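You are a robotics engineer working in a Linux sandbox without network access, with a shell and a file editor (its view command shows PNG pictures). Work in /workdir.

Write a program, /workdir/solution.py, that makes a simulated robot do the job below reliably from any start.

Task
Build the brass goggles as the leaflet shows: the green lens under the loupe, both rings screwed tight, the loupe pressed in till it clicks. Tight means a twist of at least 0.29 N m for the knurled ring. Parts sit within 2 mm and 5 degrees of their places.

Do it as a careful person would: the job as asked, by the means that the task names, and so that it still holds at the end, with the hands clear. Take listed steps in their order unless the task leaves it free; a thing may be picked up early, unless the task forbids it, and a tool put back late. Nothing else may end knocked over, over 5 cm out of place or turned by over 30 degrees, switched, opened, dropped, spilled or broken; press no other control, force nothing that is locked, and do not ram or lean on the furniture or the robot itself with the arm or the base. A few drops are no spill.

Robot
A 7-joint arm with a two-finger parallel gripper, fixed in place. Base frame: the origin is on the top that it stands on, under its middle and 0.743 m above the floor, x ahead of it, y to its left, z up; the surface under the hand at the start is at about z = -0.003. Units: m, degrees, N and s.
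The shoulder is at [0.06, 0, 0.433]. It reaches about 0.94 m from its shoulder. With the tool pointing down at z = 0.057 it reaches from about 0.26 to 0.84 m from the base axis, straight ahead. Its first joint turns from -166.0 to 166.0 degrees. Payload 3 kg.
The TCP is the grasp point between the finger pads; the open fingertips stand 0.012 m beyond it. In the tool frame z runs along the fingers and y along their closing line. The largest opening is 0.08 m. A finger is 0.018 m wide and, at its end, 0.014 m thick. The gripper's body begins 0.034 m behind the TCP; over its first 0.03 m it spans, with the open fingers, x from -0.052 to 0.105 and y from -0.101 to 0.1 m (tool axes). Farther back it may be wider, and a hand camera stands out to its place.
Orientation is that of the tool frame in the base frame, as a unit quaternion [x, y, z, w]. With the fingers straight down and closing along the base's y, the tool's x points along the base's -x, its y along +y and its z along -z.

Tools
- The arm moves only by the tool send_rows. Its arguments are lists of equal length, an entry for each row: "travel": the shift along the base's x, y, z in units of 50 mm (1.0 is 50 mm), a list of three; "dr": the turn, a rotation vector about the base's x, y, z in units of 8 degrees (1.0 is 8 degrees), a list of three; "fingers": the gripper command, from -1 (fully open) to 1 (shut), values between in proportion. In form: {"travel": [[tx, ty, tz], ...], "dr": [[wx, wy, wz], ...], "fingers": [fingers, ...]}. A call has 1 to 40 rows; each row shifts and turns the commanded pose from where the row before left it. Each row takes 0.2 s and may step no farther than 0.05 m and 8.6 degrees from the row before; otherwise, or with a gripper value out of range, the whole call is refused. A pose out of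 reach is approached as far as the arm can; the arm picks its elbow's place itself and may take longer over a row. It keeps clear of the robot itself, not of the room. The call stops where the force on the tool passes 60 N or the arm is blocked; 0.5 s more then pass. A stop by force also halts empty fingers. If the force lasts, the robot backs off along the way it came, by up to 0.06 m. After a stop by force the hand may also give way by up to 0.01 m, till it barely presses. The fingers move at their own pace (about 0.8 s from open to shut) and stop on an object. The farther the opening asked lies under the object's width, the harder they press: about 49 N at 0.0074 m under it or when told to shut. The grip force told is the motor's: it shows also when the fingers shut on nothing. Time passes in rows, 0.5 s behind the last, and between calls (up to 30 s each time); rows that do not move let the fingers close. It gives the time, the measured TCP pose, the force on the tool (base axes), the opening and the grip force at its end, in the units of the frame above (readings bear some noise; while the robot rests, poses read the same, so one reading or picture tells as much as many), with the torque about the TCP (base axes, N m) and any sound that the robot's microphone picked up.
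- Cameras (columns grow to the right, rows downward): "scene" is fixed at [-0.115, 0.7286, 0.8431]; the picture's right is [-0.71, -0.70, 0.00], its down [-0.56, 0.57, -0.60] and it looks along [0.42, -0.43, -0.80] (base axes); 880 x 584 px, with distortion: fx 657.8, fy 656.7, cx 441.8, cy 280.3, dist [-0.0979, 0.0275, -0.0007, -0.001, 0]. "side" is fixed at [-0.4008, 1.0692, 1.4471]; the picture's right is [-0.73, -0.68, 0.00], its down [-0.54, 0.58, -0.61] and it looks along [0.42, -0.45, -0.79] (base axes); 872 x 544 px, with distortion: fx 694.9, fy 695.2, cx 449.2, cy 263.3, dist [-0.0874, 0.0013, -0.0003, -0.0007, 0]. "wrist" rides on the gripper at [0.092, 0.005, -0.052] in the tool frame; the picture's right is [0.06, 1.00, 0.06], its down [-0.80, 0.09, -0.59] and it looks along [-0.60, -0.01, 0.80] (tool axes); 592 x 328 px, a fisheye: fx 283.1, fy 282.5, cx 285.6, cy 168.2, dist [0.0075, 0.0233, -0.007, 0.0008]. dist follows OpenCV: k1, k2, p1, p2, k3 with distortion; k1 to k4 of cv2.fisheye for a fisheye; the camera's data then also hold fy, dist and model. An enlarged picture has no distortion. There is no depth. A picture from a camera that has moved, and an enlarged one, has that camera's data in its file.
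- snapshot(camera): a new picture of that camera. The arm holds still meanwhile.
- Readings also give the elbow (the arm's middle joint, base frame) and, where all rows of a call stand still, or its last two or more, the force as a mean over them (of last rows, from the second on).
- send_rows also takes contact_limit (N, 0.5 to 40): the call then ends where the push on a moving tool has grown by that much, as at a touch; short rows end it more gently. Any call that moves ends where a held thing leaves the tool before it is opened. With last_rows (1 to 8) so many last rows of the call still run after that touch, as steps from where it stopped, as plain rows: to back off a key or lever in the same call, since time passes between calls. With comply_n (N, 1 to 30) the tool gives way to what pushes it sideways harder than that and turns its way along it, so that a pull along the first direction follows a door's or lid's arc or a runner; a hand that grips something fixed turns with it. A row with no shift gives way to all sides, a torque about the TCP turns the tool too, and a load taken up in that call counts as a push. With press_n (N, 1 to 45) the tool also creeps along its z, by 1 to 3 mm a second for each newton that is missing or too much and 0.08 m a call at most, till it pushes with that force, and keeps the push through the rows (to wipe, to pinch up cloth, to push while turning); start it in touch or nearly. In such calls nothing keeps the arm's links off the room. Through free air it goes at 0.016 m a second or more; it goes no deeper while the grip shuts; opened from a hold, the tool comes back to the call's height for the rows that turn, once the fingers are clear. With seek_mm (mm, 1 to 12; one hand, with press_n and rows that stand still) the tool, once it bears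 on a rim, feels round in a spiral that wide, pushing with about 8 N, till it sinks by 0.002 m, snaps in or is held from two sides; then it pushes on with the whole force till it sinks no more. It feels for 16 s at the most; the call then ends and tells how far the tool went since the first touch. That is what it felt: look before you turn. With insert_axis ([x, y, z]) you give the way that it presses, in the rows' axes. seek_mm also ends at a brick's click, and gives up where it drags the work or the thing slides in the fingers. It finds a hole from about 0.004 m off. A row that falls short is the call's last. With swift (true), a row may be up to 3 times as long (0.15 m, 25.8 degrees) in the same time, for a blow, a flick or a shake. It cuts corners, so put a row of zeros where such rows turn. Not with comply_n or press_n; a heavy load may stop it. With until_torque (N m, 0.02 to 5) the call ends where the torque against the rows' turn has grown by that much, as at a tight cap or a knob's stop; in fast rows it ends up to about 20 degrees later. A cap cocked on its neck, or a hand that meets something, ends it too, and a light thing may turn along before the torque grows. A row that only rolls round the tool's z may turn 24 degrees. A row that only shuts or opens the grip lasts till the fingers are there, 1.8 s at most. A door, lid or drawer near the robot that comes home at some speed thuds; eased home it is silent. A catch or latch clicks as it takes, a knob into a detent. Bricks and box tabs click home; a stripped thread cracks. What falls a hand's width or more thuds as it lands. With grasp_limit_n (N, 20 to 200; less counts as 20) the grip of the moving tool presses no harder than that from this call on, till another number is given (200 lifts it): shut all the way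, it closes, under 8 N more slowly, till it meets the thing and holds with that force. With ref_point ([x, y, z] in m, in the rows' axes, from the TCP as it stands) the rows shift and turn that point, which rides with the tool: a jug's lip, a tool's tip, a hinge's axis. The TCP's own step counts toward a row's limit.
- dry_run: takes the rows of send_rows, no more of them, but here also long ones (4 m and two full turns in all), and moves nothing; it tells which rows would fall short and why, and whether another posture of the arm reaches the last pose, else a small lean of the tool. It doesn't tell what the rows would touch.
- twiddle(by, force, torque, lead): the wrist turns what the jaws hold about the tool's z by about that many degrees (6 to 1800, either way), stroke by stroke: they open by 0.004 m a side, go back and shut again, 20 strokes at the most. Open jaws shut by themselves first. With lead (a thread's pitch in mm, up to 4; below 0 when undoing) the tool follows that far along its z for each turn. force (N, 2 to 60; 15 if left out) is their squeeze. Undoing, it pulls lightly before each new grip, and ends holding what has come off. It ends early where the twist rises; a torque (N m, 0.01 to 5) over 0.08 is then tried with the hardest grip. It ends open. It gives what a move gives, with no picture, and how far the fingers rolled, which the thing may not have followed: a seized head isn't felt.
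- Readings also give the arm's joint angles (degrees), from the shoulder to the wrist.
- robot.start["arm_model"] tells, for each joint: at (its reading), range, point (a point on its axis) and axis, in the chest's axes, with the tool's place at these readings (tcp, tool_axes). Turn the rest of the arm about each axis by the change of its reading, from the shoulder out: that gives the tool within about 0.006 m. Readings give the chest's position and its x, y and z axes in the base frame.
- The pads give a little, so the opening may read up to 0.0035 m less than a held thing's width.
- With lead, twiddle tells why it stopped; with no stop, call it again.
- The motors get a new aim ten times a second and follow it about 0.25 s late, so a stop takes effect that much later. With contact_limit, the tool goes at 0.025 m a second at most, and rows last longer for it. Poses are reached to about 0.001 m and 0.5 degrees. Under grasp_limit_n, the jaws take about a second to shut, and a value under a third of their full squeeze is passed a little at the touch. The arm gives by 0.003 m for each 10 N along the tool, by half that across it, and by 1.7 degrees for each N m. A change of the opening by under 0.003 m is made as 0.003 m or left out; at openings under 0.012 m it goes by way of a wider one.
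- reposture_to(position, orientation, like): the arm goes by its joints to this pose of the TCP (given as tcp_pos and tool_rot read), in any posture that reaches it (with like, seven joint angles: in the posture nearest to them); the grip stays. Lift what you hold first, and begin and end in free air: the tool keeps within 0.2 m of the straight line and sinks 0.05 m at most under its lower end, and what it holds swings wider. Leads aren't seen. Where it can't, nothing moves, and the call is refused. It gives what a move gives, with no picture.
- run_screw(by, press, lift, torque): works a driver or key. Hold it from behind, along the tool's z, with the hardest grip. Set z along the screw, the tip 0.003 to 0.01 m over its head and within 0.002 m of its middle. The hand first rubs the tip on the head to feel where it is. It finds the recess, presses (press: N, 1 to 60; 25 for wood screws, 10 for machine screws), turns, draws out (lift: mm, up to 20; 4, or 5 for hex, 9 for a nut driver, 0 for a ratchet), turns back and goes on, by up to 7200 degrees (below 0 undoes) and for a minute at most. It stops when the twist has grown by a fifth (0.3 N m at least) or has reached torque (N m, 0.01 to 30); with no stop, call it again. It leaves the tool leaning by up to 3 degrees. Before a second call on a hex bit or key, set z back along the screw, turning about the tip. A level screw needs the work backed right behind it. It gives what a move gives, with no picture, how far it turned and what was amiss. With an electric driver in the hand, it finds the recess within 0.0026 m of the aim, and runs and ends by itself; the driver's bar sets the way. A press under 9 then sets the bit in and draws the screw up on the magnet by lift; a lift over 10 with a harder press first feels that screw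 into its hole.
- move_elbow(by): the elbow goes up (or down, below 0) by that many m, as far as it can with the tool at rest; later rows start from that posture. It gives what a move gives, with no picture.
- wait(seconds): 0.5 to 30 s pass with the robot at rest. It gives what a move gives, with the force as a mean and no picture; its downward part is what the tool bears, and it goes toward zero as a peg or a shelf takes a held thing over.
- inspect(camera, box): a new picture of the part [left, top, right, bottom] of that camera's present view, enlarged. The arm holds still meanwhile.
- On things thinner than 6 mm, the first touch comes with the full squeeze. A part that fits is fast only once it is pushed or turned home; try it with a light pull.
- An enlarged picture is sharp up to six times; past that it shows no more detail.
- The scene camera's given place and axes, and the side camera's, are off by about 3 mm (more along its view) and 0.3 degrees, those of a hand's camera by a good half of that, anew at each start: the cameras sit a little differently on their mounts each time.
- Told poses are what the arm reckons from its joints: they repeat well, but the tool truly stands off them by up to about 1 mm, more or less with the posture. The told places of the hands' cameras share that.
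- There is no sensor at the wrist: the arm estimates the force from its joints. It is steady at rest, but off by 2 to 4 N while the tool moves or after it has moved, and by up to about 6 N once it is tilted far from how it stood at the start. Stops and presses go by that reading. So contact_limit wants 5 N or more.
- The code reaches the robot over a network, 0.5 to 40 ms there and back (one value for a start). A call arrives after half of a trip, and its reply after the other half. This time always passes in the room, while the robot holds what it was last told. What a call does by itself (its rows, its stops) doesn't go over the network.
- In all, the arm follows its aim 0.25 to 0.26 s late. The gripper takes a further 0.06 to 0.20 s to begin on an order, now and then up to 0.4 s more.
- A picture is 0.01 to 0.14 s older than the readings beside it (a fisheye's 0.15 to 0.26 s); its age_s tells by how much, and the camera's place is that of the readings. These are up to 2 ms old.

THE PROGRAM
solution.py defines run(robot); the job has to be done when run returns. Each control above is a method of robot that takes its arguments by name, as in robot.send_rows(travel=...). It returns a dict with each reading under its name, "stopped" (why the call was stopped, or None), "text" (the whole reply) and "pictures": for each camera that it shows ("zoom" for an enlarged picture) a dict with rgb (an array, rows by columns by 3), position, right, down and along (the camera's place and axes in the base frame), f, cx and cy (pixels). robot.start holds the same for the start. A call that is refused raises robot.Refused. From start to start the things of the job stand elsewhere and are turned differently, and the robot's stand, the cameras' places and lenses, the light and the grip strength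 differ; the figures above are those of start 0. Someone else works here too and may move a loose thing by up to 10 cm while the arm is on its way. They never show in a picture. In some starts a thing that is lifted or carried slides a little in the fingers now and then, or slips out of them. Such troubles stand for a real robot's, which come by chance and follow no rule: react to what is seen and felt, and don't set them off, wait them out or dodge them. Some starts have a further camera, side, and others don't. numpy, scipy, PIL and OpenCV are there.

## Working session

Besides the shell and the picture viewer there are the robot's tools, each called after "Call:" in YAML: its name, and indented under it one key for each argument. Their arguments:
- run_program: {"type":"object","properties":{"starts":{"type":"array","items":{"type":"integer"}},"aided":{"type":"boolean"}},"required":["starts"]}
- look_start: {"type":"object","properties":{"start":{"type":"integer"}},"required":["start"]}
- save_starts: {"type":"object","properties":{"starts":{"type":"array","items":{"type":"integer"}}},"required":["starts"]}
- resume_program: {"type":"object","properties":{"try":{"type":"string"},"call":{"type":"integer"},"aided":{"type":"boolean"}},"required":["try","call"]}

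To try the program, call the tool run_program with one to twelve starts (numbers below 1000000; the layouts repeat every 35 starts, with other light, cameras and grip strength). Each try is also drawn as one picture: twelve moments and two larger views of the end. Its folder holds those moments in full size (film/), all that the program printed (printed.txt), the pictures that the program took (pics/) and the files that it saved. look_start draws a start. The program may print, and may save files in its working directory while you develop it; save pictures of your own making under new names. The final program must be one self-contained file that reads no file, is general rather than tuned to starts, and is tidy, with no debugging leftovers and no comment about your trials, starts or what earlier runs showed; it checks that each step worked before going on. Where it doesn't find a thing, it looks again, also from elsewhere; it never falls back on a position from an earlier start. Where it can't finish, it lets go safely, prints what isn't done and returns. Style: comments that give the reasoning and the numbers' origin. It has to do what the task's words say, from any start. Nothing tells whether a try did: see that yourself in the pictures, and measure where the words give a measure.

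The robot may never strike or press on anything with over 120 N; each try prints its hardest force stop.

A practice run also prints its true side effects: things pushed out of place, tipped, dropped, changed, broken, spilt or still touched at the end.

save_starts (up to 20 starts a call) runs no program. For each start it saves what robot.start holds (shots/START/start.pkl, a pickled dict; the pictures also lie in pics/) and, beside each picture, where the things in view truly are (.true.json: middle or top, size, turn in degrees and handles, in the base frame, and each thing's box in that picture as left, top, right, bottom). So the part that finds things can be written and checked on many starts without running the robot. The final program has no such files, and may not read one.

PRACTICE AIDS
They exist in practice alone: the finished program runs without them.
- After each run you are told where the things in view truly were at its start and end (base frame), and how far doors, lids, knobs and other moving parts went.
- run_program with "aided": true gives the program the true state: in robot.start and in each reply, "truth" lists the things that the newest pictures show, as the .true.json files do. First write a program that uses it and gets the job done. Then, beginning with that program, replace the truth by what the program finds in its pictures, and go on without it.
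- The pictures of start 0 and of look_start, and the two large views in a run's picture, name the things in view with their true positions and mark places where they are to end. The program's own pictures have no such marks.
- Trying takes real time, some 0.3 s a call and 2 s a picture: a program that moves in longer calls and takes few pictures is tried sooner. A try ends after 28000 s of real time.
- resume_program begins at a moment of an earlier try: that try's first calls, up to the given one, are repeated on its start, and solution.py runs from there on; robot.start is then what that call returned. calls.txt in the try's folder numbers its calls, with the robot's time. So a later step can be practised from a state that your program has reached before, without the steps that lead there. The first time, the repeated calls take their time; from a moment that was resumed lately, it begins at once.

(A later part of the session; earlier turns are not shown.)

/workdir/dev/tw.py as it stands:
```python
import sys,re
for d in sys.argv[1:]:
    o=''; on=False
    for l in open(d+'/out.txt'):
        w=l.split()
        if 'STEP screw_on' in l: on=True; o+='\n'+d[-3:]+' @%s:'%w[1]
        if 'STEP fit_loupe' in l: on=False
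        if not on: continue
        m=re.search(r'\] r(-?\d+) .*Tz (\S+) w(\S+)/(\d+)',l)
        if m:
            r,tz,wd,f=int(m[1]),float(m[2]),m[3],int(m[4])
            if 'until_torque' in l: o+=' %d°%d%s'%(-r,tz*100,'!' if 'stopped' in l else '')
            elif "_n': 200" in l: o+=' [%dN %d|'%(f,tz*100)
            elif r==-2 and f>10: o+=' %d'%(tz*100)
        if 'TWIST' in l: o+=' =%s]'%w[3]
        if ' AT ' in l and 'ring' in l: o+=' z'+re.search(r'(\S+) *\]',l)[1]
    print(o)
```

Call:
run_program:
  starts: [319,320,321,322,323,324,325,327,328,329]

```text
start 319: the program ran to its end; ended at 902 s after 490 calls; force stops 0; side effects: none; picture: runs/031_start319/film.png
truly, at the start (base frame, m): red lens middle [0.265, 0.413, 0.004], turned 98.0 degrees; lens guard middle [0.174, 0.22, 0.002], turned -127.0 degrees; green lens middle [0.113, 0.406, 0.004], turned -101.0 degrees; lens guard middle [0.571, 0.204, 0.002], turned -93.0 degrees; knurled ring middle [0.446, 0.173, 0.006], turned 132.0 degrees; knurled ring middle [0.449, 0.335, 0.006], turned -37.0 degrees; clip-on loupe middle [0.706, 0.148, 0.007], turned -160.0 degrees; goggle frame middle [0.396, 0.274, 0.021], turned -7.0 degrees
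truly, at the end (base frame, m): red lens middle [0.36, 0.277, 0.033], turned 97.0 degrees; lens guard middle [0.359, 0.276, 0.039], turned -172.0 degrees; green lens middle [0.432, 0.266, 0.033], turned -150.0 degrees; lens guard middle [0.432, 0.266, 0.039], turned -68.0 degrees; knurled ring middle [0.432, 0.267, 0.037], turned 42.0 degrees; knurled ring middle [0.36, 0.276, 0.037], turned -137.0 degrees; clip-on loupe middle [0.443, 0.274, 0.041], turned -5.0 degrees; goggle frame middle [0.396, 0.274, 0.021], turned -8.0 degrees; leaflet middle [0.387, 0.578, 0.134], turned -4.0 degrees
The goggles are built.

start 320: the program ran to its end; ended at 1378 s after 804 calls; force stops 0; side effects: none; picture: runs/031_start320/film.png
truly, at the start (base frame, m): red lens middle [0.209, 0.605, 0.001], turned -116.0 degrees; lens guard middle [0.38, 0.482, -0.002], turned -117.0 degrees; green lens middle [0.415, 0.17, 0.001], turned -37.0 degrees; lens guard middle [0.318, 0.03, -0.002], turned -57.0 degrees; knurled ring middle [0.399, 0.63, 0.003], turned -107.0 degrees; knurled ring middle [0.31, 0.199, 0.003], turned 138.0 degrees; clip-on loupe middle [0.366, 0.525, 0.004], turned 177.0 degrees; goggle frame middle [0.267, 0.373, 0.019], turned -83.0 degrees; leaflet middle [0.56, 0.402, 0.119], turned -86.0 degrees
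truly, at the end (base frame, m): red lens middle [0.26, 0.413, 0.033], turned -132.0 degrees; lens guard middle [0.26, 0.413, 0.039], turned -84.0 degrees; green lens middle [0.268, 0.333, 0.033], turned 78.0 degrees; lens guard middle [0.268, 0.333, 0.039], turned -84.0 degrees; knurled ring middle [0.26, 0.413, 0.038], turned 16.0 degrees; knurled ring middle [0.268, 0.333, 0.038], turned -11.0 degrees; clip-on loupe middle [0.279, 0.324, 0.041], turned -84.0 degrees; goggle frame middle [0.267, 0.373, 0.019], turned -84.0 degrees; leaflet middle [0.56, 0.402, 0.119], turned -86.0 degrees
The goggles are built.

start 321: the program ran to its end; ended at 941 s after 499 calls; force stops 0; side effects: none; picture: runs/031_start321/film.png
truly, at the start (base frame, m): red lens middle [0.244, 0.652, 0.008], turned 99.0 degrees; lens guard middle [0.305, 0.075, 0.005], turned -7.0 degrees; green lens middle [0.461, 0.018, 0.008], turned -67.0 degrees; lens guard middle [0.087, 0.408, 0.005], turned -137.0 degrees; knurled ring middle [0.256, 0.517, 0.009], turned 149.0 degrees; knurled ring middle [0.147, 0.442, 0.009], turned -109.0 degrees; clip-on loupe middle [0.501, 0.05, 0.01], turned -143.0 degrees; goggle frame middle [0.294, 0.335, 0.026], turned -90.0 degrees; leaflet middle [0.529, 0.429, 0.129], turned -92.0 degrees
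truly, at the end (base frame, m): red lens middle [0.292, 0.375, 0.04], turned 77.0 degrees; lens guard middle [0.291, 0.375, 0.046], turned -36.0 degrees; green lens middle [0.291, 0.294, 0.04], turned -13.0 degrees; lens guard middle [0.291, 0.294, 0.046], turned -152.0 degrees; knurled ring middle [0.291, 0.375, 0.044], turned 51.0 degrees; knurled ring middle [0.291, 0.294, 0.044], turned 145.0 degrees; clip-on loupe middle [0.301, 0.284, 0.048], turned -91.0 degrees; goggle frame middle [0.294, 0.335, 0.026], turned -90.0 degrees; leaflet middle [0.529, 0.429, 0.129], turned -92.0 degrees
The goggles are built.

start 322: the program ran to its end; ended at 827 s after 437 calls; force stops 0; side effects: none; picture: runs/031_start322/film.png
truly, at the start (base frame, m): red lens middle [0.152, 0.327, 0.002], turned -177.0 degrees; lens guard middle [0.117, 0.503, -0.001], turned 5.0 degrees; green lens middle [0.332, 0.677, 0.002], turned -78.0 degrees; lens guard middle [0.192, 0.444, -0.001], turned 6.0 degrees; knurled ring middle [0.403, 0.525, 0.003], turned -84.0 degrees; knurled ring middle [0.416, 0.461, 0.003], turned -90.0 degrees; clip-on loupe middle [0.378, 0.202, 0.013], turned -2.0 degrees; goggle frame middle [0.284, 0.524, 0.018], turned -87.0 degrees
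truly, at the end (base frame, m): red lens middle [0.28, 0.559, 0.03], turned -165.0 degrees; lens guard middle [0.28, 0.559, 0.035], turned -34.0 degrees; green lens middle [0.283, 0.489, 0.03], turned -93.0 degrees; lens guard middle [0.283, 0.489, 0.035], turned 28.0 degrees; knurled ring middle [0.28, 0.559, 0.034], turned -16.0 degrees; knurled ring middle [0.283, 0.488, 0.034], turned -38.0 degrees; clip-on loupe middle [0.292, 0.48, 0.037], turned -88.0 degrees; goggle frame middle [0.284, 0.524, 0.018], turned -87.0 degrees; leaflet middle [0.57, 0.596, 0.125], turned -88.0 degrees
The goggles are built.

start 323: the program ran to its end; ended at 901 s after 490 calls; force stops 0; side effects: gg ring was turned back after it was tightened; picture: runs/031_start323/film.png
truly, at the start (base frame, m): red lens middle [0.438, 0.36, 0.003], turned -18.0 degrees; lens guard middle [0.286, 0.587, 0.0], turned 65.0 degrees; green lens middle [0.21, 0.467, 0.003], turned 95.0 degrees; lens guard middle [0.409, 0.639, 0.0], turned 33.0 degrees; knurled ring middle [0.391, 0.053, 0.004], turned 118.0 degrees; knurled ring middle [0.4, 0.211, 0.004], turned -156.0 degrees; clip-on loupe middle [0.33, 0.155, 0.005], turned -39.0 degrees; goggle frame middle [0.323, 0.422, 0.02], turned -91.0 degrees
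truly, at the end (base frame, m): red lens middle [0.321, 0.461, 0.034], turned -2.0 degrees; lens guard middle [0.321, 0.461, 0.039], turned 23.0 degrees; green lens middle [0.319, 0.383, 0.034], turned 76.0 degrees; lens guard middle [0.319, 0.383, 0.039], turned 68.0 degrees; knurled ring middle [0.319, 0.383, 0.038], turned -144.0 degrees; knurled ring middle [0.321, 0.461, 0.038], turned -80.0 degrees; clip-on loupe middle [0.328, 0.373, 0.042], turned -92.0 degrees; goggle frame middle [0.323, 0.422, 0.02], turned -92.0 degrees; leaflet middle [0.631, 0.507, 0.133], turned -90.0 degrees
The goggles are built.

start 324: the program ran to its end; ended at 834 s after 456 calls; force stops 0; side effects: none; picture: runs/031_start324/film.png
truly, at the start (base frame, m): red lens middle [0.24, 0.702, 0.003], turned 33.0 degrees; lens guard middle [0.063, 0.485, 0.0], turned 4.0 degrees; green lens middle [0.354, 0.469, 0.003], turned -126.0 degrees; lens guard middle [0.353, 0.313, 0.0], turned -106.0 degrees; knurled ring middle [0.072, 0.616, 0.004], turned -16.0 degrees; knurled ring middle [0.137, 0.458, 0.004], turned 164.0 degrees; clip-on loupe middle [0.115, 0.344, 0.006], turned -3.0 degrees; goggle frame middle [0.237, 0.488, 0.02], turned -89.0 degrees; leaflet middle [0.532, 0.481, 0.126], turned -84.0 degrees
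truly, at the end (base frame, m): red lens middle [0.234, 0.526, 0.033], turned 22.0 degrees; lens guard middle [0.234, 0.526, 0.038], turned -30.0 degrees; green lens middle [0.234, 0.451, 0.033], turned -106.0 degrees; lens guard middle [0.234, 0.451, 0.038], turned -90.0 degrees; knurled ring middle [0.234, 0.526, 0.037], turned -145.0 degrees; knurled ring middle [0.234, 0.451, 0.037], turned 34.0 degrees; clip-on loupe middle [0.244, 0.442, 0.04], turned -92.0 degrees; goggle frame middle [0.237, 0.488, 0.02], turned -90.0 degrees; leaflet middle [0.532, 0.481, 0.126], turned -84.0 degrees
The goggles are built.

start 325: the program ran to its end; ended at 975 s after 537 calls; force stops 0; side effects: none; picture: runs/031_start325/film.png
truly, at the start (base frame, m): red lens middle [0.431, -0.082, 0.0], turned 78.0 degrees; lens guard middle [0.735, 0.265, -0.002], turned 170.0 degrees; green lens middle [0.614, 0.075, 0.0], turned 143.0 degrees; lens guard middle [0.649, 0.031, -0.002], turned -112.0 degrees; knurled ring middle [0.396, 0.23, 0.002], turned 11.0 degrees; knurled ring middle [0.329, 0.123, 0.002], turned -80.0 degrees; clip-on loupe middle [0.371, -0.09, 0.003], turned 61.0 degrees; rivet box middle [0.186, -0.283, 0.017], turned -66.0 degrees; gold filament spool middle [0.366, -0.468, 0.023], turned -101.0 degrees; goggle frame middle [0.53, 0.111, 0.017], turned -137.0 degrees
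truly, at the end (base frame, m): red lens middle [0.555, 0.138, 0.029], turned 115.0 degrees; lens guard middle [0.555, 0.138, 0.034], turned 165.0 degrees; green lens middle [0.501, 0.089, 0.029], turned 152.0 degrees; lens guard middle [0.501, 0.089, 0.034], turned -77.0 degrees; knurled ring middle [0.501, 0.089, 0.033], turned -170.0 degrees; knurled ring middle [0.555, 0.138, 0.033], turned 39.0 degrees; clip-on loupe middle [0.5, 0.076, 0.037], turned -138.0 degrees; goggle frame middle [0.53, 0.111, 0.017], turned -138.0 degrees; leaflet middle [0.775, -0.066, 0.131], turned -139.0 degrees
The goggles are built.

start 327: the program ran to its end; ended at 933 s after 515 calls; force stops 0; side effects: none; picture: runs/031_start327/film.png
truly, at the start (base frame, m): red lens middle [0.338, -0.033, 0.007], turned -167.0 degrees; lens guard middle [0.244, -0.016, 0.005], turned -56.0 degrees; green lens middle [0.634, 0.33, 0.007], turned 105.0 degrees; lens guard middle [0.463, 0.03, 0.005], turned -9.0 degrees; knurled ring middle [0.349, 0.247, 0.008], turned 174.0 degrees; knurled ring middle [0.248, 0.116, 0.008], turned 62.0 degrees; clip-on loupe middle [0.306, -0.049, 0.009], turned -163.0 degrees; leaflet middle [0.62, -0.056, 0.134], turned -132.0 degrees; goggle frame middle [0.377, 0.114, 0.023], turned -129.0 degrees; gold filament spool middle [0.325, -0.406, 0.033], turned -142.0 degrees
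truly, at the end (base frame, m): red lens middle [0.396, 0.143, 0.035], turned -151.0 degrees; lens guard middle [0.397, 0.143, 0.04], turned 46.0 degrees; green lens middle [0.352, 0.088, 0.035], turned -5.0 degrees; lens guard middle [0.352, 0.087, 0.04], turned -66.0 degrees; knurled ring middle [0.352, 0.087, 0.039], turned -83.0 degrees; knurled ring middle [0.396, 0.143, 0.039], turned -92.0 degrees; clip-on loupe middle [0.353, 0.075, 0.043], turned -129.0 degrees; goggle frame middle [0.376, 0.113, 0.023], turned -129.0 degrees; leaflet middle [0.62, -0.056, 0.134], turned -132.0 degrees
The goggles are built.

start 328: the program ran to its end; ended at 1068 s after 559 calls; force stops 0; side effects: none; picture: runs/031_start328/film.png
truly, at the start (base frame, m): red lens middle [0.398, 0.539, 0.005], turned 161.0 degrees; lens guard middle [0.278, 0.725, 0.003], turned -25.0 degrees; green lens middle [0.412, 0.329, 0.005], turned -9.0 degrees; lens guard middle [0.218, 0.424, 0.003], turned 110.0 degrees; knurled ring middle [0.351, 0.213, 0.007], turned -60.0 degrees; knurled ring middle [0.364, 0.645, 0.007], turned 137.0 degrees; clip-on loupe middle [0.229, 0.308, 0.008], turned -128.0 degrees; leaflet middle [0.645, 0.437, 0.141], turned -92.0 degrees; goggle frame middle [0.357, 0.397, 0.021], turned -94.0 degrees
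truly, at the end (base frame, m): red lens middle [0.357, 0.433, 0.033], turned 156.0 degrees; lens guard middle [0.357, 0.432, 0.038], turned -33.0 degrees; green lens middle [0.351, 0.362, 0.033], turned 0.0 degrees; lens guard middle [0.351, 0.362, 0.038], turned 85.0 degrees; knurled ring middle [0.351, 0.362, 0.037], turned -79.0 degrees; knurled ring middle [0.357, 0.432, 0.037], turned 99.0 degrees; clip-on loupe middle [0.359, 0.353, 0.041], turned -95.0 degrees; goggle frame middle [0.357, 0.397, 0.021], turned -95.0 degrees; leaflet middle [0.645, 0.437, 0.141], turned -92.0 degrees
The goggles are built.

start 329: the program ran to its end; ended at 1000 s after 541 calls; force stops 0; side effects: none; picture: runs/031_start329/film.png
truly, at the start (base frame, m): red lens middle [0.127, -0.557, 0.001], turned 154.0 degrees; lens guard middle [0.339, -0.572, -0.002], turned 76.0 degrees; green lens middle [0.323, -0.679, 0.001], turned -23.0 degrees; lens guard middle [-0.039, -0.205, -0.002], turned 133.0 degrees; knurled ring middle [0.255, -0.4, 0.003], turned -129.0 degrees; knurled ring middle [-0.01, -0.339, 0.003], turned -146.0 degrees; clip-on loupe middle [0.094, -0.519, 0.004], turned 28.0 degrees; goggle frame middle [0.173, -0.466, 0.018], turned 142.0 degrees
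truly, at the end (base frame, m): red lens middle [0.205, -0.489, 0.032], turned 162.0 degrees; lens guard middle [0.145, -0.44, 0.037], turned 82.0 degrees; green lens middle [0.144, -0.44, 0.032], turned -62.0 degrees; lens guard middle [0.206, -0.489, 0.037], turned -98.0 degrees; knurled ring middle [0.145, -0.439, 0.036], turned 8.0 degrees; knurled ring middle [0.205, -0.488, 0.036], turned 106.0 degrees; clip-on loupe middle [0.131, -0.441, 0.04], turned 141.0 degrees; goggle frame middle [0.173, -0.466, 0.018], turned 141.0 degrees; leaflet middle [-0.033, -0.688, 0.132], turned 143.0 degrees
The goggles are built.
```

```bash
cd /workdir && R=$(ls runs | tail -1 | cut -c1-3); python3 dev/sum.py $R | cut -c1-420; grep -lE "BUG|IMPLAUS" runs/${R}_*/out.txt; grep -ho "heard': '[^']*'" runs/${R}_*/out.txt | sort | uniq -c
```

```text
031_start319 OK 1987s miss0 low [0.64, 0.76] [@180 met second guard] T0.64 T0.61 snap@479(8.7) rss315 cpu354
031_start320 OK 2386s miss3 low [0.74, 0.75] [@99 part slipped out of the fingers] [@184 fingers missed the first guard] T0.05 T0.09 T0.15 T0.04 T0.70 T0.11 T0.11 T0.13 T0.00 T0.57 ... SEEK@754 snap@793(-1.0) rss281 cpu544
031_start321 OK 2021s miss1 low [0.75, 0.77] [@125 red lens has shifted] T0.59 T0.74 [@375 noroom] LAY@375 PUT@389 snap@488(2.6) rss314 cpu360
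031_start322 OK 1661s miss2 low [0.76, 0.78] T0.64 T0.61 SEEK@380 snap@426(14.2) rss276 cpu299
031_start323 OK 1956s miss2 low [0.73, 0.75] T0.67 T0.65 [@365 noroom] LAY@365 PUT@377 snap@479(16.0) rss291 cpu342
031_start324 OK 1761s miss0 low [0.77, 0.78] T0.57 T0.08 T0.59 snap@445(16.3) rss274 cpu284
031_start325 OK 1984s miss1 low [0.55, 0.74] [@131 red lens is no longer where it was] T0.14 T0.57 T0.65 snap@526(34.5) rss285 cpu300
031_start327 OK 1980s miss0 low [0.72, 0.73] [@135 noroom] LAY@135 PUT@145 T0.65 T0.64 snap@502(31.1) rss295 cpu368
031_start328 OK 2003s miss4 low [0.71, 0.76] T0.60 T0.57 [@373 part slipped out of the fingers] [@401 noroom] LAY@401 PUT@411 [@450 part slipped out of the fingers] REF@488 SEEK@501 snap@547(2.3) rss259 cpu349
031_start329 OK 1953s miss0 low [0.79, 0.8] [@125 noroom] LAY@125 PUT@135 [@299 fingers missed the first ring] T0.55 T0.62 snap@530(8.2) rss304 cpu308
     10 heard': 'snap'
```

```bash
cd /workdir && wc -l src/*.py && ls runs | tail -15 && python dev/tw.py runs/031_start323
```

```text
    95 src/p1_head.py
   221 src/p2_shapes.py
   530 src/p3_vision.py
   167 src/p4_arm.py
   177 src/p5_pilot.py
   219 src/p6_scout.py
   527 src/p7_job.py
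  1936 total
028_start316
028_start317
028_start318
029_start316
030_start316
031_start319
031_start320
031_start321
031_start322
031_start323
031_start324
031_start325
031_start327
031_start328
031_start329

323 @203: z-0.4 170°-6 170°-6 170°2 170°-4 170°10 170°41 [38N -2| 35 48 60 74 =0.67] z-0.
323 @284: z-0.5 170°-4 170°3 170°-4 170°-12 170°2 170°-6! [37N 2| 43 41 64 66 79 =0.65] z-0.
```

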